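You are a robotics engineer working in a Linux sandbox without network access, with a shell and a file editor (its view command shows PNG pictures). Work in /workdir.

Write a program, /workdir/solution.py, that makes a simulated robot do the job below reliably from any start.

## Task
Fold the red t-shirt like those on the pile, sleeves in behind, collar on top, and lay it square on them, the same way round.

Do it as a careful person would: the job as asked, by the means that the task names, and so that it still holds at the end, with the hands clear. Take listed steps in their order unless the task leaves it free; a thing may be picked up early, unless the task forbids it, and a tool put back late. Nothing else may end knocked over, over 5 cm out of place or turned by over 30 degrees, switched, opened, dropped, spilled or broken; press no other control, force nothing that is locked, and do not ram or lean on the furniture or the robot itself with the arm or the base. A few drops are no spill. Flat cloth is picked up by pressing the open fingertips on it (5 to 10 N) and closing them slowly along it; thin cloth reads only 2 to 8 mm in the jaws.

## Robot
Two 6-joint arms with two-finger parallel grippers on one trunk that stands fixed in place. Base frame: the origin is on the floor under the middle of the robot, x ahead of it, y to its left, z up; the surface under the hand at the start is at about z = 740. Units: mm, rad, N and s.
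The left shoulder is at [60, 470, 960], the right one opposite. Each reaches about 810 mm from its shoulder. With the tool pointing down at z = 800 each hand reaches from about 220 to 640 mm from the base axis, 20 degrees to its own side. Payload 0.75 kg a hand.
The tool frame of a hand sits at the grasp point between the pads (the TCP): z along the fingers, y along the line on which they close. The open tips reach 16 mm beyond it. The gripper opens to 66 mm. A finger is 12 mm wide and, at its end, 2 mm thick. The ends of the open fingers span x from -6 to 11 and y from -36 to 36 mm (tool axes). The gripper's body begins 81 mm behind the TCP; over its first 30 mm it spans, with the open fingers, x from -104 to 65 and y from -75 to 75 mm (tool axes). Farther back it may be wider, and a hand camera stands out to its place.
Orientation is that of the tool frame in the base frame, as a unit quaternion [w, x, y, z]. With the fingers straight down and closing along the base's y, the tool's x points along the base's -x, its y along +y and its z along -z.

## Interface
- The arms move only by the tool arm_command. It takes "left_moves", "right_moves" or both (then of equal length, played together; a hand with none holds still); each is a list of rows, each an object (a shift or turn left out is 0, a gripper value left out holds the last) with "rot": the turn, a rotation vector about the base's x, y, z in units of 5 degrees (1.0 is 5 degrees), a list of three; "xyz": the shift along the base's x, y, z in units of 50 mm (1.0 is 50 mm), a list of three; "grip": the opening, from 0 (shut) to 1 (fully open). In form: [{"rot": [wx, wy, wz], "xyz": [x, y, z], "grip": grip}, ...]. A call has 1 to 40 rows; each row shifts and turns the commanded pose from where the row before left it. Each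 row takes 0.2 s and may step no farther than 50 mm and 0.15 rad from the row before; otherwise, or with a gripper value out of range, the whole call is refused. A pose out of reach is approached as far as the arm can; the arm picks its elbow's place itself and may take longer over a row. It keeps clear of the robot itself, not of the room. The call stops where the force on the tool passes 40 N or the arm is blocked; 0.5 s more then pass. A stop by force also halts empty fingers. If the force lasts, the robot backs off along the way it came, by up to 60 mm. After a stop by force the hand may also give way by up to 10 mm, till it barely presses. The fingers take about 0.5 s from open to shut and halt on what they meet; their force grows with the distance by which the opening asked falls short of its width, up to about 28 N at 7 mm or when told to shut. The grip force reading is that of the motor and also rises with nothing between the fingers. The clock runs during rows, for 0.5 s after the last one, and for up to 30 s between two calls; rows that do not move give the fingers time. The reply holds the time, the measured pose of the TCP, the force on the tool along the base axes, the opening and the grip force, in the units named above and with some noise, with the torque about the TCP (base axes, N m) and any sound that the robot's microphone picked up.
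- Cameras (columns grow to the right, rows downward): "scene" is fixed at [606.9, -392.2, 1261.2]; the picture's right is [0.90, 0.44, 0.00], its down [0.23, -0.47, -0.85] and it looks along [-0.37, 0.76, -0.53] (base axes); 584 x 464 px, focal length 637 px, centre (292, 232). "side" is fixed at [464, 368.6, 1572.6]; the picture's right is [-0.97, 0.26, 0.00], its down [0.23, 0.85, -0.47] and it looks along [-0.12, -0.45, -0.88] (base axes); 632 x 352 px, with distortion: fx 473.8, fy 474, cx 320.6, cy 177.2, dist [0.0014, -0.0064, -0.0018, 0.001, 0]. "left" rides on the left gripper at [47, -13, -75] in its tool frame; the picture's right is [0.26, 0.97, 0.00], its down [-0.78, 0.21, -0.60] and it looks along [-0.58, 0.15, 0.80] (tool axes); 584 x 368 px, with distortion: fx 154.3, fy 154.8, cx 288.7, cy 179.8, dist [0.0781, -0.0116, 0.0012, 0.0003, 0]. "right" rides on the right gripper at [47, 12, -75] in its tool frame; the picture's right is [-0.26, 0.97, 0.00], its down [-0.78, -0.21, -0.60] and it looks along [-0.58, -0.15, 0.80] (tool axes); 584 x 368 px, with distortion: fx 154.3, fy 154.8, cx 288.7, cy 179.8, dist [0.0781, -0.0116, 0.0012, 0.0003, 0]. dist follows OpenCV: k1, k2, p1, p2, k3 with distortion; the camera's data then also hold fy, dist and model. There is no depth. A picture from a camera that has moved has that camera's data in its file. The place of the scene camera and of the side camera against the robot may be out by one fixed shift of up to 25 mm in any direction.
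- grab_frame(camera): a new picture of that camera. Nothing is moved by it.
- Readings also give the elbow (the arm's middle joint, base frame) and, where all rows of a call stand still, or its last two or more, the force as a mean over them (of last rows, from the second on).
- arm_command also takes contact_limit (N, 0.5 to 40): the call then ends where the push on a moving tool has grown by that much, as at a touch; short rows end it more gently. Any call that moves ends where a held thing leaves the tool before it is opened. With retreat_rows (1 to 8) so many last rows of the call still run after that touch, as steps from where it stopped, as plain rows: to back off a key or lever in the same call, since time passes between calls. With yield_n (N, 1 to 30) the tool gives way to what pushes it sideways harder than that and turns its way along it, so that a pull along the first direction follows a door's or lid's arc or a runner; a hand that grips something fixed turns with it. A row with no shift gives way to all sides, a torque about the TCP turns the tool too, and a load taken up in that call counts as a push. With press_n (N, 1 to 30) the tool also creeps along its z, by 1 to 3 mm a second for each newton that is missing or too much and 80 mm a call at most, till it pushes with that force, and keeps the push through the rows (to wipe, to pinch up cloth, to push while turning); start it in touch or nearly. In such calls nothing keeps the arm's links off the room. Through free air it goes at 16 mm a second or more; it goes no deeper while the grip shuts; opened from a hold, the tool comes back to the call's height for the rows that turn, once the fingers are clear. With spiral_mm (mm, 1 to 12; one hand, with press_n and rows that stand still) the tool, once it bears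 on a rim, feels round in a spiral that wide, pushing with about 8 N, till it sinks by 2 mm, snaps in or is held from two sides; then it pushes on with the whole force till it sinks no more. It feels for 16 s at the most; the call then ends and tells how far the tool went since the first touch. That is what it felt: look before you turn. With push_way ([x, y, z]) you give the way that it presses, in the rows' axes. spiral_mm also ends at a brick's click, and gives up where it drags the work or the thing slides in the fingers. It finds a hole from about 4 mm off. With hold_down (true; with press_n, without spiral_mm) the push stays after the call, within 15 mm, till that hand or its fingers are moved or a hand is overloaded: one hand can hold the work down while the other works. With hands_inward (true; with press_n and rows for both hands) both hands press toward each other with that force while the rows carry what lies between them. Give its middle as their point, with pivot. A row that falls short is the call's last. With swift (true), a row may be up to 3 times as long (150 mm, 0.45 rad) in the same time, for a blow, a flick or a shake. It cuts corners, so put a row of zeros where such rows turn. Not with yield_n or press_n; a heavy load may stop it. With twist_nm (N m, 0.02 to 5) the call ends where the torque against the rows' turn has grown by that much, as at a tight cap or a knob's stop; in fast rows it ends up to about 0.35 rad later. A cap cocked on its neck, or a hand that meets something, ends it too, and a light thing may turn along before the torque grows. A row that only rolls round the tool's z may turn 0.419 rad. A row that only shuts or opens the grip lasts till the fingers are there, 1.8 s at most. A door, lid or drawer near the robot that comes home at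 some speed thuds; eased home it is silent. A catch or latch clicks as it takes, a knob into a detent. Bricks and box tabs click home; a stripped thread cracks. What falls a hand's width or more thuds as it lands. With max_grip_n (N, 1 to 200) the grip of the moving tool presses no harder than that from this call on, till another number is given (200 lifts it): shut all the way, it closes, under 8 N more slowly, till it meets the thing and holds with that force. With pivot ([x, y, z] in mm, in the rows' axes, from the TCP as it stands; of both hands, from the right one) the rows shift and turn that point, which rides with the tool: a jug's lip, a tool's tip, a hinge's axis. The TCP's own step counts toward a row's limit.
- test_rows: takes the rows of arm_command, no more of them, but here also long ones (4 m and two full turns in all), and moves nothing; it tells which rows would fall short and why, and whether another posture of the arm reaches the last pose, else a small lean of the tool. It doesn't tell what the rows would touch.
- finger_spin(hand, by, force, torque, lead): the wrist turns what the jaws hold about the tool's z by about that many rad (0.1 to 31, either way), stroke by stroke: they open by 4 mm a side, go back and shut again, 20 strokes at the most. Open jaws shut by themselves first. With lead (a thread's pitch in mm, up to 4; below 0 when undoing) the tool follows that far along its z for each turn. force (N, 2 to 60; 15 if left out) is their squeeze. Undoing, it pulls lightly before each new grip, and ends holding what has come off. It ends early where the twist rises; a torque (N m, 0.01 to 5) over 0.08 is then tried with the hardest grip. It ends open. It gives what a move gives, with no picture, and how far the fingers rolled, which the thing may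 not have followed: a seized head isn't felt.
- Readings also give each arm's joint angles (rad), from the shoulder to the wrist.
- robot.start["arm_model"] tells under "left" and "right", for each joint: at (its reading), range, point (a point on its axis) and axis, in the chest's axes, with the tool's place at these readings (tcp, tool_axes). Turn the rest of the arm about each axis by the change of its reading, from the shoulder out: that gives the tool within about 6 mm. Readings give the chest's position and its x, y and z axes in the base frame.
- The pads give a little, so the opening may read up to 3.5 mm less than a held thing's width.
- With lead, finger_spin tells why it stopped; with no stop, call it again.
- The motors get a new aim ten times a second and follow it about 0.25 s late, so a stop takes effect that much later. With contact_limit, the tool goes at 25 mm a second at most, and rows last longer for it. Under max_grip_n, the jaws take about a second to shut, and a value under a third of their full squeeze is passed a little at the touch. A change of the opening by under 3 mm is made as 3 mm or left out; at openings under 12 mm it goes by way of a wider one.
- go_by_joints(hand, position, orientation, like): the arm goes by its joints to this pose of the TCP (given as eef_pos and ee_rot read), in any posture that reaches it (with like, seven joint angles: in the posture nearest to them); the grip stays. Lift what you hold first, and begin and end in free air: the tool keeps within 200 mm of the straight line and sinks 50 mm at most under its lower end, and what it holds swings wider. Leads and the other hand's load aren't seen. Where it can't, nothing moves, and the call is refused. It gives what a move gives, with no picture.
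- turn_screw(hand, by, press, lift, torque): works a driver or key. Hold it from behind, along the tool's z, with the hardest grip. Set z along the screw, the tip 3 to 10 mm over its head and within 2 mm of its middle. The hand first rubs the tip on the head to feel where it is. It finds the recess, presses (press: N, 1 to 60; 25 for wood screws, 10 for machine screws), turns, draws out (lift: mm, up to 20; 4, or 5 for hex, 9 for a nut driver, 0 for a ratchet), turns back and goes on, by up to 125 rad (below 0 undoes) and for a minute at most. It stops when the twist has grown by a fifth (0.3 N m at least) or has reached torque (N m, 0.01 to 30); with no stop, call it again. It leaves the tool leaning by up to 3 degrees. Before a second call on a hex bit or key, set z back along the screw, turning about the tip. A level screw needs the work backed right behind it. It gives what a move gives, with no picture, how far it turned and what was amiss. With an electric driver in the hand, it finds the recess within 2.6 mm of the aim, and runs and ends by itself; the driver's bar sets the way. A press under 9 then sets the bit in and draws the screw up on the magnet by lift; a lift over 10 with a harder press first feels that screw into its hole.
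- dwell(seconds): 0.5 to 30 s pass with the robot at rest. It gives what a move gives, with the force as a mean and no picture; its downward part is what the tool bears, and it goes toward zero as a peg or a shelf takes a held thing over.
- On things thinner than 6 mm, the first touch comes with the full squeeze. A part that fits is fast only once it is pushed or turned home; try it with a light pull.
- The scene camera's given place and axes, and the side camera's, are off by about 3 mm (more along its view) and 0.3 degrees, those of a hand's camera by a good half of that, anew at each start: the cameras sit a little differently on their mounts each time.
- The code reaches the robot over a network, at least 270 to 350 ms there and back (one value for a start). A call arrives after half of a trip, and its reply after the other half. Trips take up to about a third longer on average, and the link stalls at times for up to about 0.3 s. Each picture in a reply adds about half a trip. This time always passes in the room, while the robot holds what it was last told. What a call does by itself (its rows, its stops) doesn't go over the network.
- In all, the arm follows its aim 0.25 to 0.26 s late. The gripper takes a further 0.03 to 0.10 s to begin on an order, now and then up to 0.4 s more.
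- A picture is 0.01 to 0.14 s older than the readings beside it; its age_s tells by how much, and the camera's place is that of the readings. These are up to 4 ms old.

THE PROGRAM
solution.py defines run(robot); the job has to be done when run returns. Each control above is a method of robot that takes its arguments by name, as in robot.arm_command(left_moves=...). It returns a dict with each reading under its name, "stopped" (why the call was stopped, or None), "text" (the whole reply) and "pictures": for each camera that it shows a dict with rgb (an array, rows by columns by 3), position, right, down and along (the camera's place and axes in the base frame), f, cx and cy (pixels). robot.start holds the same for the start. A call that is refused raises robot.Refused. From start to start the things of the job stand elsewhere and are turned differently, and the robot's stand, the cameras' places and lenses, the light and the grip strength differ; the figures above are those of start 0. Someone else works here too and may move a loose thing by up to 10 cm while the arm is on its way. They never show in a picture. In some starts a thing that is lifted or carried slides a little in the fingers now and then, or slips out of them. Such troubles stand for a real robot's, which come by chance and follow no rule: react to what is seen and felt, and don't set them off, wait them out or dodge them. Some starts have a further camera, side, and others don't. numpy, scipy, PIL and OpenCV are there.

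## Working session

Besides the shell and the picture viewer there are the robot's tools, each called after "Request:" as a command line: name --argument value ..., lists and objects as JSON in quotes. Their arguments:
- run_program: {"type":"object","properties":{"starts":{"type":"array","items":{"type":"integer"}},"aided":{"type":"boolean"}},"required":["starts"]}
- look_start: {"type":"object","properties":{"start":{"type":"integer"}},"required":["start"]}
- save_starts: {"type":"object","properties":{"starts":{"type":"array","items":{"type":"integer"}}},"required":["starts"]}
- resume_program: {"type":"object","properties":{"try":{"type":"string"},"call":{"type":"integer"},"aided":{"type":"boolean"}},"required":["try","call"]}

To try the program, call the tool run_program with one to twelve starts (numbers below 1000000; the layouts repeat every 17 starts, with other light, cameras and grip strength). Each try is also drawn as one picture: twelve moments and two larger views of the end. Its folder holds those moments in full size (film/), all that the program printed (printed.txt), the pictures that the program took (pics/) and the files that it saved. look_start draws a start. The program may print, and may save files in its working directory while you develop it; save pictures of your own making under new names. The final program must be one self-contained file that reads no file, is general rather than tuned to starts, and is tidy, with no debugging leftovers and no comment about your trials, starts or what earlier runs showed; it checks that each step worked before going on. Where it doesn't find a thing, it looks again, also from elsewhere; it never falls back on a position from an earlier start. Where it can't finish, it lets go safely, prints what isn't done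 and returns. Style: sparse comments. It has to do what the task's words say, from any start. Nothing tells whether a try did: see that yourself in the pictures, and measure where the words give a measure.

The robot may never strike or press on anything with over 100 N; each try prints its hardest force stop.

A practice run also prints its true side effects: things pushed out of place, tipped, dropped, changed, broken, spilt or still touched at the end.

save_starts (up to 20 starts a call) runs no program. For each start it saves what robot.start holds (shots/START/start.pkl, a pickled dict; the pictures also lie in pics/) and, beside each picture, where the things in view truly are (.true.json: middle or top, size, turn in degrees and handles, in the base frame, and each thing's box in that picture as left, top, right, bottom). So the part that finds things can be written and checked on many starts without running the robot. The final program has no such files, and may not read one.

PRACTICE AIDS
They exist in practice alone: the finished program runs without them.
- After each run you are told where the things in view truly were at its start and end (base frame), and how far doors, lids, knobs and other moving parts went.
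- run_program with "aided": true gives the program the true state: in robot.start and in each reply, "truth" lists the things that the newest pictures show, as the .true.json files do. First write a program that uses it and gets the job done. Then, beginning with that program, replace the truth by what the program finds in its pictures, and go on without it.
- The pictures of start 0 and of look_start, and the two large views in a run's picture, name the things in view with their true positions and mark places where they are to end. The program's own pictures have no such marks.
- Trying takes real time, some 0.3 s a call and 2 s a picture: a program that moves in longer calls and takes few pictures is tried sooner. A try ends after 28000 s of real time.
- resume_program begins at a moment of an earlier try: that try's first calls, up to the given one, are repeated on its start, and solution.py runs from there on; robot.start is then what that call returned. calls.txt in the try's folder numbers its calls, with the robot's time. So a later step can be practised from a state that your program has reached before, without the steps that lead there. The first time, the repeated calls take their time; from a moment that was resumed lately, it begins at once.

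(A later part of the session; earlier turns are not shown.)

View /workdir/v/a.png

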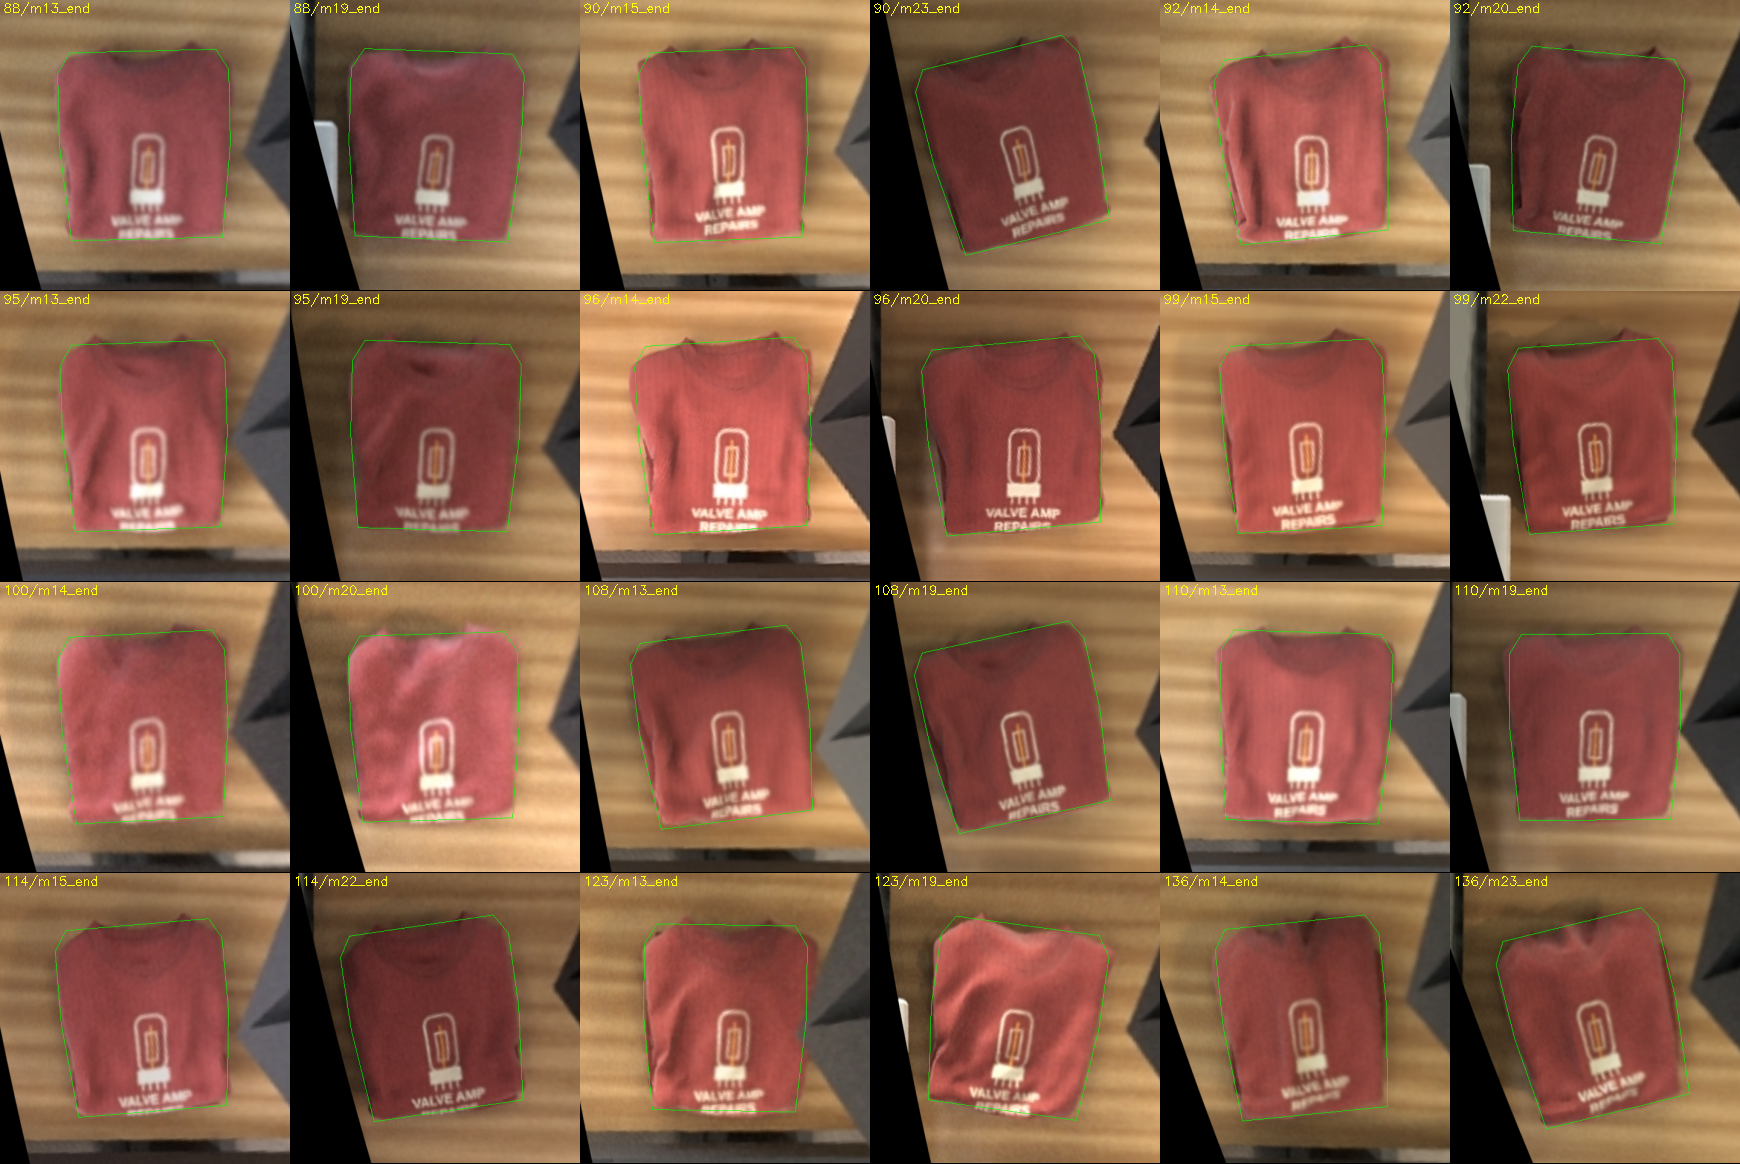

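```bash
cd /workdir && python3 oc.py 29 | grep "end2\|HOME\|==" | cut -c1-170; python3 oc.py 28 | grep "end2" | cut -c1-170; grep "TRUTH" runs/029_start88/log.txt | tail -3; cat shots/3/pics/*side*.true.json 2>/dev/null | head -c 2500
```

```text
== 88 
   HOME [413.5 577.5  -1. ] [ 2.5  0.4 -1.2] ERR {'left': array([ 1.7,  0. , -0.4]), 'right': array([-0.7, -0.3,  1.7])}
   end2 hem  452 359 slv  423 390 near  498  307 =191 far  500  272 =228 | u near -34 -50 far 180 169 hem 183 173 neck 186,381 top 79 zmin 46 pile [ -57. -389.    0.]
== 90 
   HOME [495.3 557.5  18.9] [-13.3   3.4  -5.2] ERR {'left': array([2.3, 0.1, 1. ]), 'right': array([ 0.1, -0.9,  3.7])}
   end2 hem  440 369 slv  420 384 near  441  259 =182 far  506  292 =214 | u near -8 43 far 209 267 hem 212 225 neck 245,413 top 78 zmin 45 pile [0. 0. 0.]
== 92 
   HOME [455.3 576.4  -2.9] [ 5.  -5.2 -2.3] ERR {'left': array([-0.2, -0.7,  0.8]), 'right': array([-2.4,  0.1,  0.8])}
   end2 hem  434 361 slv  415 356 near  498  313 =185 far  486  251 =235 | u near 47 15 far 249 219 hem 247 232 neck 252,355 top 85 zmin 41 pile [-106. -396.    5.]
== 95 
   HOME [412.3 539.8  -0.4] [12.2  3.4 -1.1] ERR {'left': array([-0.8,  1.4,  3.4]), 'right': array([-2. , -1.7,  4.2])}
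   end2 hem  411 352 slv  398 347 near  465  277 =188 far  457  253 =204 | u near -27 -34 far 194 187 hem 194 179 neck 200,364 top 81 zmin 50 pile [ -69. -357.   -1.]
== 96 
   HOME [417.8 551.7   8.7] [ 3.4  8.  -3.3] ERR {'left': array([-2.7,  0.2,  2. ]), 'right': array([-2.7, -0.4,  0.2])}
   end2 hem  434 362 slv  402 376 near  465  271 =194 far  492  266 =226 | u near -33 -23 far 174 185 hem 187 189 neck 201,363 top 84 zmin 46 pile [ -74. -370.   -9.]
== 99 
   HOME [498.1 588.6  -0.2] [5.  1.4 4.3] ERR {'left': array([-1. ,  0. , -0.4]), 'right': array([-0.8,  0.9,  3.5])}
   end2 hem  435 391 slv  441 405 near  493  315 =178 far  517  296 =221 | u near 55 68 far 275 288 hem 262 281 neck 292,416 top 80 zmin 42 pile [-148. -411.    0.]
== 100 
   HOME [446.  547.3   7.9] [ 8.1  8.4 -6.2] ERR {'left': array([ 1.8,  1.3, -0.3]), 'right': array([-2.4, -2. ,  2. ])}
   end2 hem  434 344 slv  402 361 near  462  272 =190 far  463  256 =207 | u near -10 -6 far 206 210 hem 218 209 neck 219,374 top 78 zmin 47 pile [ -88. -361.   -9.]
== 108 
   HOME [405.1 541.   17.5] [11.1 12.4 -5.1] ERR {'left': array([2.8, 1. , 3.2]), 'right': array([ 0.8,  0.3, -4.2])}
   end2 hem  455 343 slv  401 370 near  437  251 =186 far  486  267 =219 | u near -34 -8 far 174 214 hem 186 180 neck 208,379 top 81 zmin 44 pile [ -49. -353.  -15.]
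== 110 
   HOME [398.5 551.   -0.6] [10.  -6.1  0.8] ERR {'left': array([-2.3, -0.3,  0.7]), 'right': array([ 0.9, -0. , -2.8])}
   end2 hem  428 348 slv  378 396 near  466  280 =186 far  489  252 =237 | u near -51 -48 far 157 172 hem 168 153 neck 183,371 top 77 zmin 37 pile [ -56. -376.   -2.]
== 114 
   HOME [534.4 558.5   7.1] [ 1.8 13.   1.2] ERR {'left': array([2.6, 2.2, 1.5]), 'right': array([-5. , -0. ,  0.3])}
   end2 hem  442 370 slv  427 369 near  468  273 =195 far  498  292 =206 | u near 82 110 far 284 317 hem 311 314 neck 314,394 top 82 zmin 41 pile [-182. -371.   -7.]
== 123 
   HOME [416.7 568.2  -4.9] [ 3.3  3.8 -2.9] ERR {'left': array([0.3, 3.2, 3. ]), 'right': array([ 2.4, -1.1,  4.9])}
   end2 hem  429 381 slv  413 376 near  493  310 =183 far  485  257 =228 | u near -33 -53 far 173 157 hem 189 153 neck 179,376 top 80 zmin 45 pile [ -72. -380.    2.]
== 136 
   HOME [461.9 548.8  16. ] [ 1.9  9.5 -2.2] ERR {'left': array([-0. , -2.3, -5.5]), 'right': array([ 5.6,  1. , -4.1])}
   end2 hem  442 361 slv  403 400 near  445  274 =171 far  496  296 =200 | u near -10 26 far 209 258 hem 207 222 neck 246,412 top 82 zmin 35 pile [-101. -369.  -15.]
   end2 hem  438 350 slv  417 357 near  468  284 =184 far  498  290 =208 | u near -49 -28 far 174 195 hem 169 161 neck 195,386 top 75 zmin 43 pile [ -43. -377.   -8.] [ 1
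   end2 hem  438 362 slv  402 394 near  489  294 =195 far  503  293 =210 | u near -66 -60 far 155 168 hem 149 149 neck 174,393 top 77 zmin 40 pile [ -24. -398.   -4.] [ 2
   end2 hem  450 336 slv  408 392 near  495  313 =182 far  475  255 =220 | u near -18 -64 far 196 173 hem 183 153 neck 195,354 top 85 zmin 44 pile [ -58. -381.    5.] [ 2
   end2 hem  443 373 slv  415 408 near  437  255 =182 far  506  291 =215 | u near -51 2 far 150 221 hem 157 187 neck 209,395 top 78 zmin 37 pile [0. 0. 0.] [2.6 8.1 2.6 2
   end2 hem  417 349 slv  397 393 near  463  273 =190 far  464  240 =224 | u near -63 -63 far 165 161 hem 127 158 neck 175,326 top 81 zmin 34 pile [ -42. -375.    1.] [ 3
   end2 hem  434 351 slv  436 382 near  494  305 =189 far  478  261 =217 | u near -56 -68 far 162 152 hem 153 164 neck 170,349 top 76 zmin 43 pile [ -31. -380.    3.] [ 2
   end2 hem  473 326 slv  412 403 near  458  262 =196 far  490  283 =207 | u near 97 120 far 318 345 hem 330 348 neck 336,389 top 81 zmin 36 pile [-182. -372.   -6.] [ 2.
   end2 hem  417 357 slv  375 364 near  456  262 =194 far  467  262 =205 | u near 13 28 far 233 249 hem 218 214 neck 251,358 top 82 zmin 40 pile [-128. -365.  -14.] [ 3.1
   end2 hem  434 328 slv  387 374 near  498  299 =199 far  475  254 =221 | u near 70 49 far 287 272 hem 280 273 neck 287,354 top 75 zmin 46 pile [-152. -384.    7.] [ 1.6
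   end2 hem  423 337 slv  398 360 near  432  252 =180 far  478  271 =207 | u near 12 39 far 239 279 hem 213 237 neck 265,379 top 88 zmin 39 pile [ -97. -365.  -14.] [ 2.5
   end2 hem  410 332 slv  388 391 near  490  322 =168 far  472  253 =219 | u near -37 -71 far 182 154 hem 174 141 neck 183,370 top 79 zmin 40 pile [ -58. -381.    3.] [ 2
   end2 hem  411 372 slv  387 381 near  443  255 =188 far  496  271 =225 | u near -6 32 far 213 249 hem 185 195 neck 251,357 top 82 zmin 41 pile [ -99. -366.  -16.] [ 3.4
  TRUTH {'name': 'red t-shirt', 'centre': [415.0, 585.0, 795.0], 'corners': [[311.0, 682.0, 805.0], [299.0, 491.0, 794.0], [518.0, 460.0, 787.0], [525.0, 688.0, 786.0]], 'top_z': 819.0, 'own_corners': [[529.0, 640.0, 786.0], [521.0, 547.0, 788.0], [474.0, 610.0, 807.0], [463.0, 577.0, 799.0]], 'lies_open': 0.29, 'neck': [533.0, 569.0, 780.0]}
  TRUTH {'name': 'folded red t-shirt', 'centre': [411.0, 576.0, 771.0], 'yaw': -92.0}
  TRUTH {'name': 'folded red t-shirt', 'centre': [421.0, 576.0, 750.0], 'yaw': -93.0}
{"time_s": 0.0, "things": [{"name": "red t-shirt", "centre": [514.0, 132.0, 742.0], "corners": [[226.0, 266.0, 742.0], [290.0, -93.0, 743.0], [687.0, -117.0, 743.0], [591.0, 424.0, 743.0]], "top_z": 747.0, "own_corners": [[226.0, 266.0, 742.0], [290.0, -93.0, 743.0], [687.0, -117.0, 743.0], [591.0, 424.0, 743.0]], "lies_open": 1.0, "neck": [735.0, 170.0, 742.0], "box": [185, 142, 414, 356]}, {"name": "folded red t-shirt", "centre": [411.0, 574.0, 771.0], "size": [215.0, 244.0, 21.0], "yaw": -89.0, "tilt": 0, "foot_top_z": [761.0, 781.0], "box": [426, 272, 541, 356]}, {"name": "folded red t-shirt", "centre": [420.0, 577.0, 750.0], "size": [215.0, 244.0, 21.0], "yaw": -92.0, "tilt": 0, "foot_top_z": [738.0, 762.0], "box": [424, 323, 538, 356]}]}
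```

```bash
cd /workdir && ls && grep -n "check_stack" -A45 final.py | sed -n 1,120p && grep -n "^LAY" -B3 -A6 final.py
```

```text
__pycache__
base.py
cal0.py
common.py
crop.py
dry.py
dry2.py
dry3.py
e1.py
e2.py
e3.py
e4.py
e5.py
e6_job.py
e7.py
endv.py
endw.py
eps.py
er.py
final.py
fw.py
hang.py
kin.py
lib0.py
log.txt
mk.sh
mkvar.py
mont.py
oc.py
old_arms_012.py
old_arms_026.py
old_eyes_019.py
old_job_009.py
old_job_010.py
old_job_012.py
old_job_017.py
old_job_018.py
old_job_019.py
old_job_022.py
old_job_023.py
old_job_026.py
p_arms.py
p_dbg.py
p_eyes.py
p_head.py
p_job.py
p_seg.py
p_shape.py
p_view.py
pd.py
pics
pk
plate.py
psim.py
psim2.py
psim3.py
reach.py
res.py
runs
seg0.py
sh.py
shots
side.py
sol_013.py
sol_017.py
sol_019.py
sol_028.py
solution.py
st0.py
stage.py
start0
t_cal.py
t_cal2.py
t_cal3.py
t_cal4.py
t_cal5.py
t_fold.py
t_foot.py
t_per.py
t_pile.py
t_seg.py
tops.py
tr.py
v
var.py
var0.py
vis.py
wd.py
wrap_dbg.py
898:                return self.check_stack()
899-        raise Unfinished('the shirt is not folded')
900-
901:    def check_stack(self):
902-        before = self.pile
903-        views = self.locate_pile()
904-        if self.home is not None:
905-            # The new shirt shifts the middle of the pile's outline a little.
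906-            self.home = np.r_[to_base(np.clip(to_own(self.pile[:2], before), -12, 12), self.home), self.home[2]]
907-        if (self.pile[3:] - before[3:]).max() > 25 or self.eyes.stray(views, self.pile) > 20:
908-            raise Unfinished('the shirt does not lie square on the pile')
909-
910-    def return_pile(self):
911-        """Pushes the pile back to where it stood."""
912-        home = self.home
913-        if home is None:
914-            return
915-        self.locate_pile()
916-        self.steer(np.r_[to_base((min(455 - home[0], 0), 0), home), home[2]], 90)
917-        # The hand fits behind the pile's near end, and reaches its far end, only within these bounds.
918-        if self.pile[0] > 420:
919-            self.steer(home, 0, least=20)
920-        if self.pile[0] < 520:
921-            self.steer(home, 180, least=26)
922-        if np.linalg.norm(self.pile[:2] - home[:2]) > 40 or abs(wrap(self.pile[2] - home[2])) > 24:
923-            raise Unfinished('the pile is not back in its place')
924-
925-
926-def run(robot):
927-    job = Job(robot)
928-    for step in (job.fold_and_stack, job.return_pile):
929-        try:
930-            step()
931-        except Unfinished as why:
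932-            job.arms.withdraw()
933-            print('Not done:', why)
608-SIDE_FOLDS = ((1, 97, 84, 150, 45), (-1, 96, 103, 135, 20))
609-# The last fold: its distance from the hem, and the hands' way over the pile (along, aside, height, lean).
610-CUT = 243
611:LAY = ((156, -1, 263, 25), (118, -1, 221, 25), (34, -1, 187, 22), (-44, -1, 120, 16), (-95, -1, 31, 8))
612-
613-
614-class Job:
615-    def __init__(self, robot):
616-        self.robot = robot
617-        self.arms = Arms(robot)
```

```bash
cd /workdir && sed -n 1,480p final.py
```

```text
"""Folds a flat t-shirt and stacks it on the pile.

The shirt is slid to where both hands reach it, and each side is folded under. The pile, which only one hand
reaches, is brought alongside; the strip is halved onto it, and the pile is pushed back to its place.
Lengths are in mm, angles in degrees.
"""
import cv2
import numpy as np
from scipy.optimize import least_squares
from scipy.spatial.transform import Rotation as Rot

TABLE = 740.
HANDS = ('left', 'right')
UP = np.array([0., 0., 1.])


class Unfinished(Exception):
    pass


# Plane geometry

def way(deg):
    return np.array([np.cos(np.radians(deg)), np.sin(np.radians(deg))])


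def heading(d):
    return np.degrees(np.arctan2(d[1], d[0]))


def wrap(deg):
    return (deg + 180) % 360 - 180


def to_base(points, place):
    """place is x, y, heading; points are (along, to the left)."""
    return np.asarray(points, float) @ np.array([way(place[2]), way(place[2] + 90)]) + place[:2]


def to_own(points, place):
    return (np.asarray(points, float) - place[:2]) @ np.array([way(place[2]), way(place[2] + 90)]).T


def outside(points, polygon):
    """Signed distance from a polygon, positive outside."""
    e = np.roll(polygon, -1, 0) - polygon
    x, y = points[:, :1] - polygon[:, 0], points[:, 1:] - polygon[:, 1]
    t = np.clip((x * e[:, 0] + y * e[:, 1]) / ((e * e).sum(1) + 1e-9), 0, 1)
    dist = np.sqrt(((x - t * e[:, 0]) ** 2 + (y - t * e[:, 1]) ** 2).min(1))
    crossed = ((y < 0) != (y < e[:, 1])) & ((x * e[:, 1] - y * e[:, 0]) * e[:, 1] < 0)
    return np.where(crossed.sum(1) % 2, -dist, dist)


# Outlines

# Half of the flat shirt: along from the hem, and across from the centre line.
HALF = np.array([(0, 179), (290, 179), (275, 218), (376, 280), (449, 153), (480, 70), (492, 58), (480, 32),
                 (476, 0)], float)
MIDDLE = 240.
FOLDED = (230., 205.)
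PILE_TOP = TABLE + 42
PILE_SIDES = (TABLE + 10, PILE_TOP - 10)
FLAT = (TABLE + 3,)


def shoulder_seam(across):
    return np.interp(across, HALF[5:2:-1, 1], HALF[5:2:-1, 0])


def shirt_outline(shape, folds):
    """shape: place of the middle, where the hem lies, and three half widths of each folded side."""
    sides = []
    for widths, folded in ((shape[4:7], folds > 0), (shape[7:10], folds > 1)):
        side = HALF
        if folded:
            side = np.vstack([np.c_[np.linspace(shape[3], shoulder_seam(widths[2]), 3), widths], HALF[5:]])
        sides.append(side - (MIDDLE, 0))
    return to_base(np.vstack([sides[1] * (1, -1), sides[0][-2::-1]]), shape)


def pile_outline(shape, margin=0):
    """shape: place, length, width."""
    a, b = shape[3:5] / 2 + margin
    half = np.array([(-a, b - 12), (0, b), (a - 25, b), (a, b - 15)])
    return to_base(np.vstack([half * (1, -1), half[::-1]]), shape)


def table_outline(t):
    """t: near, far, right and left edge, and the turn."""
    return to_base([(t[0], t[2]), (t[1], t[2]), (t[1], t[3]), (t[0], t[3])], np.array([0, 0, t[4]]))


# Seeing

def disc(n):
    return cv2.getStructuringElement(cv2.MORPH_ELLIPSE, (n, n))


def filled(mask, least):
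    out = np.zeros_like(mask)
    for c in cv2.findContours(mask, cv2.RETR_EXTERNAL, cv2.CHAIN_APPROX_NONE)[0]:
        if cv2.contourArea(c) >= least:
            cv2.drawContours(out, [c], 0, 1, -1)
    return out


def segment(rgb):
    """Masks of red cloth, of the print on it and of the bare table."""
    f = cv2.GaussianBlur(rgb.astype('f4'), (0, 0), .7) + 6
    hue = np.dstack([np.log(f[..., 0] / f[..., 1]), np.log(f[..., 1] / f[..., 2])])
    a, b = hue[..., 0], hue[..., 1]
    lit = f.max(2) > 40
    seed = cv2.morphologyEx((lit & (a - b > .33) & (a > .33)).astype('u1'), cv2.MORPH_OPEN, disc(5))
    none = np.zeros_like(seed)
    if seed.sum() < 200:
        return none, none, none
    red = np.median(hue[seed > 0], 0)
    ring = (cv2.dilate(seed, disc(31)) > cv2.dilate(filled(seed, 0), disc(7))) & lit & (b > red[1] + .14)
    if ring.sum() < 100:
        return none, none, none
    wood = np.median(hue[ring], 0)
    share = (hue - wood) @ (red - wood) / ((red - wood) @ (red - wood))
    cloth = cv2.morphologyEx((lit & (share > .5)).astype('u1'), cv2.MORPH_OPEN, disc(3))
    whole = filled(cloth, 150)
    woody = lit & (a + b > wood.sum() - .2) & (b > wood[1] - .13)
    pale = (f[..., 1] > 1.5 * np.median(f[..., 1][seed > 0])) & (share < .5)
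    enclosed = cv2.morphologyEx(whole, cv2.MORPH_CLOSE, disc(25)) > 0
    cream = cv2.morphologyEx((enclosed & pale & ~woody).astype('u1'), cv2.MORPH_OPEN, disc(3))
    whole = filled(whole | cream, 150)
    bare = cv2.morphologyEx((woody & (whole == 0)).astype('u1'), cv2.MORPH_OPEN, disc(3))
    label = cv2.connectedComponents(cv2.morphologyEx(bare | whole, cv2.MORPH_CLOSE, disc(5)))[1]
    bare &= np.isin(label, label[cv2.erode(seed, disc(5)) > 0]).astype('u1')
    return whole, whole & pale, bare


def border(mask, keep, step):
    """Points of the mask's outline where `keep` holds, away from the picture's rim."""
    out = [np.zeros((0, 2))]
    for c in cv2.findContours(mask, cv2.RETR_EXTERNAL, cv2.CHAIN_APPROX_NONE)[0]:
        c = c[:, 0]
        if len(c) > 40:
            t = (np.roll(c, -3, 0) - np.roll(c, 3, 0)).astype(float)
            normal = np.c_[-t[:, 1], t[:, 0]] / (np.hypot(*t.T)[:, None] + 1e-9)
            ok = keep[c[:, 1], c[:, 0]] & (c > 2).all(1) & (c < np.array(mask.shape[::-1]) - 3).all(1)
            out.append((c + .5 * normal)[ok][::step])
    return np.vstack(out)


class View:
    """One picture as rays. `slip` corrects its pose: a turn about the mount's pivot and axes, and a shift."""

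    def __init__(self, camera, picture, mount=None):
        self.camera = camera
        self.origin = np.array(picture['position'], float)
        u, _, v = np.linalg.svd([picture['right'], picture['down'], picture['along']])
        self.axes = u @ v
        self.pivot, self.mount_axes = mount or (self.origin, self.axes)
        f = picture['f']
        self.lens = np.array([[f, 0, picture['cx']], [0, picture.get('fy', f), picture['cy']], [0, 0, 1.]])
        self.dist = np.array(picture.get('dist', [0] * 5), float)
        self.slip = np.zeros(6)
        self.cloth, self.ink, self.bare = segment(np.asarray(picture['rgb']))
        step = 4 if camera in HANDS else 7
        self.edge = self.rays(border(self.cloth, cv2.dilate(self.bare, disc(7)) > 0, step))
        top = cv2.morphologyEx(self.bare | self.cloth, cv2.MORPH_CLOSE, disc(5))
        rim = self.rays(border(top, cv2.dilate(self.cloth, disc(9)) == 0, step))
        if len(rim) > 10:
            every = self.rays(border(top, np.ones_like(top, bool), 1))
            hull = cv2.convexHull(self.undistorted(every).astype('f4'))[:, 0].astype(float)
            rim = rim[outside(self.undistorted(rim), hull) > -5]
        self.rim = rim[rim[:, 2] < -.25]

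    def rays(self, pixels):
        if not len(pixels):
            return np.zeros((0, 3))
        n = cv2.undistortPointsIter(pixels.reshape(-1, 1, 2).astype(float), self.lens, self.dist,
                                    None, None, (cv2.TERM_CRITERIA_COUNT, 25, 0))[:, 0]
        d = np.c_[n, np.ones(len(n))] @ self.axes
        return d / np.linalg.norm(d, axis=1)[:, None]

    def undistorted(self, rays):
        d = rays @ self.axes.T
        return self.lens[0, 0] * d[:, :2] / d[:, 2:]

    def corrected(self, slip):
        turn = Rot.from_rotvec(np.radians(slip[:3]) @ self.mount_axes).as_matrix()
        return turn, self.pivot + turn @ (self.origin - self.pivot) + slip[3:]

    def land(self, rays, z, slip=None):
        turn, o = self.corrected(self.slip if slip is None else slip)
        d = rays @ turn.T
        return o[:2] + d[:, :2] * ((z - o[2]) / np.minimum(d[:, 2], -.02))[:, None]

    def scale(self, rays):
        """Pixels to the millimetre where these rays land."""
        return min(self.lens[0, 0], 250) * np.abs(rays[:, 2]) ** 1.5 / (self.origin[2] - TABLE)

    def miss(self, rays, polygon, heights, slip=None):
        """By how many pixels the rays pass outside the polygon, drawn up between these heights."""
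        return np.min([outside(self.land(rays, z, slip), polygon) for z in heights], 0) * self.scale(rays)

    def sample(self, image, points, z):
        """The image at these places; 0 where they are out of sight."""
        turn, o = self.corrected(self.slip)
        d = (np.dstack([points, np.full(points.shape[:2], z)]) - o) @ turn @ self.axes.T
        x, y = (d[..., i] / np.maximum(d[..., 2], 1e-3) for i in (0, 1))
        r = np.minimum(x * x + y * y, 6)
        k1, k2, p1, p2, k3 = self.dist
        s = 1 + r * (k1 + r * (k2 + r * k3))
        u = (x * s + 2 * p1 * x * y + p2 * (r + 2 * x * x)) * self.lens[0, 0] + self.lens[0, 2]
        v = (y * s + 2 * p2 * x * y + p1 * (r + 2 * y * y)) * self.lens[1, 1] + self.lens[1, 2]
        return cv2.remap(image.astype('f4'), np.where(r < 5.5, u, -9).astype('f4'), v.astype('f4'), cv2.INTER_LINEAR)


class Chart:
    """The views merged from above: cloth counts 1, bare table -1, what is unseen 0."""
    CELL = 5.

    def __init__(self, views, table, z):
        self.corner = table_outline(table).min(0) - 40
        x, y = (np.arange(a, b + 40, self.CELL) for a, b in zip(self.corner, table_outline(table).max(0)))
        self.points = np.dstack(np.meshgrid(x, y, indexing='ij'))
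        cloth = sum(v.sample(v.cloth, self.points, z) for v in views)
        bare = sum(v.sample(v.bare, self.points, z) for v in views)
        self.value = ((cloth - bare) / np.maximum(cloth + bare, 1)).astype('f4')
        self.ink = sum(v.sample(v.ink, self.points, z) for v in views) / np.maximum(cloth, 1)

    def fill(self, polygon, size, corner):
        mask = np.zeros(size, 'u1')
        cv2.fillPoly(mask, [np.round((polygon - corner)[:, ::-1] / self.CELL * 8).astype('i4')], 1, shift=3)
        return mask

    def mask(self, polygon):
        return self.fill(polygon, self.value.shape, self.corner)

    def clear(self, polygon):
        self.value[cv2.dilate(self.mask(polygon), disc(7)) > 0] = 0

    def search(self, outline, shape, turns, radius):
        """The shape, shifted and turned to where it matches best."""
        best, found = -np.inf, shape
        far = np.linalg.norm(self.points - shape[:2], axis=2) > radius
        for turn in turns:
            polygon = outline(np.r_[0, 0, shape[2] + turn, shape[3:]])
            n = int(np.abs(polygon).max() / self.CELL) + 7
            inside = self.fill(polygon, (2 * n + 1, 2 * n + 1), -n * self.CELL)
            score = cv2.filter2D(self.value, -1, 2. * inside - cv2.dilate(inside, disc(11)),
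                                 borderType=cv2.BORDER_CONSTANT)
            score[far] = -np.inf
            k = np.unravel_index(score.argmax(), score.shape)
            if score[k] > best:
                best, found = score[k], np.r_[self.points[k], shape[2] + turn, shape[3:]]
        return found

    def check(self, polygon):
        """The share of the polygon that was seen, the share of that which is cloth, and cloth around it (cm2)."""
        mask = self.mask(polygon)
        inside = self.value[mask > 0]
        seen = np.abs(inside) > .3
        around = cv2.dilate(mask, disc(31)) > cv2.dilate(mask, disc(7))
        return (seen.sum() / max(len(seen), 1), (inside > .3).sum() / max(seen.sum(), 1),
                (self.value[around] > .6).sum() * self.CELL ** 2 / 100)


def solve(values, priors, terms, widths):
    """Robust Gauss-Newton. values: name -> array; priors: name -> (mean, spread); terms: (function, names)."""
    index, size = {}, 0
    for name in priors:
        index[name] = np.arange(size, size + len(values[name]))
        size += len(values[name])
    for width in widths:
        lhs, rhs = np.zeros((size, size)), np.zeros(size)
        for name, (mean, spread) in priors.items():
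            weight = 1 / np.asarray(spread, float) ** 2
            lhs[index[name], index[name]] += weight
            rhs[index[name]] += weight * (mean - values[name])
        for function, names in terms:
            args = [values[n] for n in names]
            r = function(*args)
            free = [(i, j) for i, n in enumerate(names) if n in priors for j in range(len(args[i]))]
            if not len(r) or not free:
                continue
            slope = np.array([function(*args[:i], args[i] + .05 * np.eye(len(args[i]))[j], *args[i + 1:]) - r
                              for i, j in free]) / .05
            where = np.array([index[names[i]][j] for i, j in free])
            weighted = slope / (1 + (r / width) ** 2) ** 2 / max(width, 2) ** 2
            lhs[np.ix_(where, where)] += weighted @ slope.T
            rhs[where] -= weighted @ r
        step = np.linalg.solve(lhs, rhs)
        for name in priors:
            values[name] = values[name] + step[index[name]]


class Eyes:
    """Corrects each picture's pose by the table's edges, and fits outlines to the cloth."""

    def __init__(self):
        self.mounts = {camera: np.zeros(6) for camera in (*HANDS, 'scene')}
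        self.table = None

    def adjust(self, views, widths, thing=None, other=None, calibrate=False):
        """Fits the views' slips, and returns the fitted shape of the thing: (shape, spread, outline, heights).

        Edges nearer to `other`, a (polygon, heights), are left out. `calibrate` frees the table and the mounts too.
        """
        values, priors, terms = {'table': self.table, **self.mounts}, {}, []
        if calibrate:
            priors['table'] = self.table, [200, 200, 200, 200, 5]
        if thing:
            shape, spread, outline, heights = thing
            values['thing'], priors['thing'] = shape, (shape, spread)
        top = table_outline(self.table)
        for i, view in enumerate(views):
            on_hand = view.camera in HANDS
            if calibrate:
                priors[view.camera] = 0, np.repeat([3.5, 2.5] if on_hand else [.25, 12], 3)
            values[i] = view.slip - self.mounts[view.camera]
            priors[i] = 0, np.repeat([.7, 2] if on_hand else [.03, .3], 3)
            rim = view.rim[view.miss(view.rim, top, [TABLE - 20]) > view.miss(view.rim, top, [TABLE])]
            terms.append((lambda m, s, t, v=view, r=rim: v.miss(r, table_outline(t), [TABLE], m + s),
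                          [view.camera, i, 'table']))
            if thing:
                limit = 45 * view.scale(view.edge)
                if other:
                    limit = np.minimum(limit, np.abs(view.miss(view.edge, *other)))
                edge = view.edge[np.abs(view.miss(view.edge, outline(shape), heights)) < limit]
                terms.append((lambda m, s, x, v=view, r=edge: v.miss(r, outline(x), heights, m + s),
                              [view.camera, i, 'thing']))
        solve(values, priors, terms, widths)
        self.table = values['table']
        for i, view in enumerate(views):
            self.mounts[view.camera] = values[view.camera]
            view.slip = values[view.camera] + values[i]
        return values.get('thing')

    def calibrate(self, views):
        rim = np.vstack([v.land(v.rim, TABLE) for v in views])
        if len(rim) < 60:
            return False
        self.table = np.r_[np.percentile(rim, [6, 94], axis=0).T.ravel(), 0]
        self.adjust(views, [40, 30, 20, 15, 10], calibrate=True)
        self.adjust(views, [10, 6, 4, 3, 2], calibrate=True)
        return True

    def register(self, views):
        for view in views:
            view.slip = self.mounts[view.camera]
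        self.adjust(views, [8, 4, 2])

    def find_shirt(self, views, guess, folds, turn, radius, pile=None):
        """The fitted shape, and Chart.check of it. While no pile is known, the fit also refines the calibration."""
        def outline(shape):
            return shirt_outline(shape, folds)

        heights = (TABLE + 4, TABLE + 9) if folds else FLAT
        chart = Chart(views, self.table, np.mean(heights))
        if pile is not None:
            chart.clear(pile_outline(pile, 10))
        shape = chart.search(outline, guess, np.arange(-turn, turn + 1, 5), radius)
        spread = [50, 50, 10, 3 if folds else .01] + [20] * 6
        shape = self.adjust(views, [16, 12, 8, 6, 4, 3, 3], (shape, spread, outline, heights),
                            None if pile is None else (pile_outline(pile), PILE_SIDES), calibrate=pile is None)
        return shape, chart.check(outline(shape))

    def find_pile(self, views, guess, shirt):
        """The shape, headed to the collar, and Chart.check of it. `shirt` is a polygon, or None once it is on top."""
        heights = PILE_SIDES if shirt is not None else (PILE_SIDES[0], PILE_TOP + 15)
        chart = Chart(views, self.table, heights[1] - 5)
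        if shirt is not None:
            chart.clear(shirt)
        if guess is not None:
            shape = chart.search(pile_outline, np.r_[guess[:3], FOLDED], np.arange(-36, 37, 4), 400)
        else:
            shape = chart.search(pile_outline, np.r_[0, 0, 0, FOLDED], np.arange(-90, 90, 6), np.inf)
            # The print lies on the centre line, away from the collar.
            ink = Chart(views, self.table, PILE_TOP).ink * chart.mask(pile_outline(shape))
            if ink.sum() < 10:
                return shape, (0, 0, 0)
            offset = to_own(np.average(chart.points.reshape(-1, 2), 0, ink.ravel()), shape)
            shape[2] = wrap(shape[2] + 90 * np.round(heading(-offset) / 90))
        shape = self.adjust(views, [8, 5, 4, 3, 2, 2], (shape, [50, 50, 10, 8, 8], pile_outline, heights),
                            None if shirt is None else (shirt, FLAT))
        return shape, chart.check(pile_outline(shape))

    def stray(self, views, pile):
        """The area of cloth that sticks out from the pile or lies beside it (cm2)."""
        chart = Chart([v for v in views if v.camera in HANDS], self.table, PILE_TOP + 10)
        chart.clear(pile_outline(pile))
        return (chart.value > .6).sum() * chart.CELL ** 2 / 100


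# Moving

SHOULDER = {'left': np.array([60., 470., 960.]), 'right': np.array([60., -470., 960.])}
SIDE = {'left': 1, 'right': -1}
OPEN = 66.
DOWN = [0, 0, -1]


def pose(p, z, yaw, lean=(0., 0.)):
    """Fingers down and closing across `yaw`; `lean` is the way that they point."""
    return np.r_[p[0], p[1], z, yaw, lean]


def raised(q, dz):
    return q + (0, 0, dz, 0, 0, 0)


def at_least(q, z):
    return raised(q, max(z - q[2], 0))


def rotation(q):
    return (Rot.from_rotvec([q[5], -q[4], 0], degrees=True) * Rot.from_euler('z', q[3], degrees=True)
            * Rot.from_quat([0, 1, 0, 0]))


def by_fingertips(q):
    """The pose that has the fingertips where q has the TCP."""
    return q - np.r_[rotation(q).apply([0, 0, 16]), 0, 0, 0]


def in_reach(hand, q):
    """The pose, leaned outward as far as the arm needs it."""
    q = q.copy()
    while (np.linalg.norm(q[:3] - rotation(q).apply([0, 0, 200]) - SHOULDER[hand]) > 592
           and np.hypot(*q[4:]) < (50 if q[2] < TABLE + 150 else 70)):
        q[4:] += way(heading(q[:3] - SHOULDER[hand]))
    return q


class Arms:
    def __init__(self, robot):
        self.robot = robot
        self.reply = robot.start
        self.aim = {h: self.read(h) for h in HANDS}
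        self.error = {h: np.zeros(3) for h in HANDS}

    def read(self, hand, near_yaw=0.):
        turn = Rot.from_quat(np.roll(self.reply[hand + '_ee_rot'], -1))
        z = turn.apply(UP)
        lean = np.degrees(np.arctan2(np.hypot(*z[:2]), -z[2])) * way(heading(z))
        rest = turn.inv() * rotation(np.r_[0, 0, 0, near_yaw, lean])
        return np.r_[self.reply[hand + '_eef_pos'], near_yaw + rest.as_rotvec(degrees=True)[2], lean]

    def wrist(self, hand):
        """The TCP, and the axes of the link before the last joint: the readings' error is steady in these."""
        model = self.robot.start['arm_model'][hand]
        roll = self.reply[hand + '_joint angles'][-1] * np.sign(np.dot(model['axis'][-1], model['tool_axes'][2]))
        return self.read(hand)[:3], (rotation(self.read(hand)) * Rot.from_euler('z', -roll)).as_matrix().T

    def level(self, poses):
        """The poses to ask for so that the hands truly point that way."""
        turns = {h: self.error[h] @ self.wrist(h)[1] for h in poses}
        return {h: poses[h] - (0, 0, 0, z, -y, x) for h, (x, y, z) in turns.items()}

    def width(self, hand):
        return self.reply[hand + '_gripper_width']

    def settle(self, hands):
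        """Counts the next rows from where the hands are read, which makes up for sag and creep."""
        for hand in hands:
            self.aim[hand] = self.read(hand, self.aim[hand][3])

    def play(self, paths, **options):
        """paths: hand -> list of (pose, opening or None). False if the robot stopped on the way."""
        for first in range(0, max(map(len, paths.values())), 40):
            moves = {}
            for hand, path in paths.items():
                rows = moves[hand + '_moves'] = []
                for q, opening in path[first:first + 40]:
                    turn = rotation(q) * rotation(self.aim[hand]).inv()
                    rows.append({'xyz': ((q - self.aim[hand])[:3] / 50).tolist(),
                                 'rot': (turn.as_rotvec(degrees=True) / 5).tolist()})
                    if opening is not None:
                        rows[-1]['grip'] = float(opening / OPEN)
                    self.aim[hand] = q
            try:
                self.reply = self.robot.arm_command(**moves, **options)
            except self.robot.Refused as why:
```

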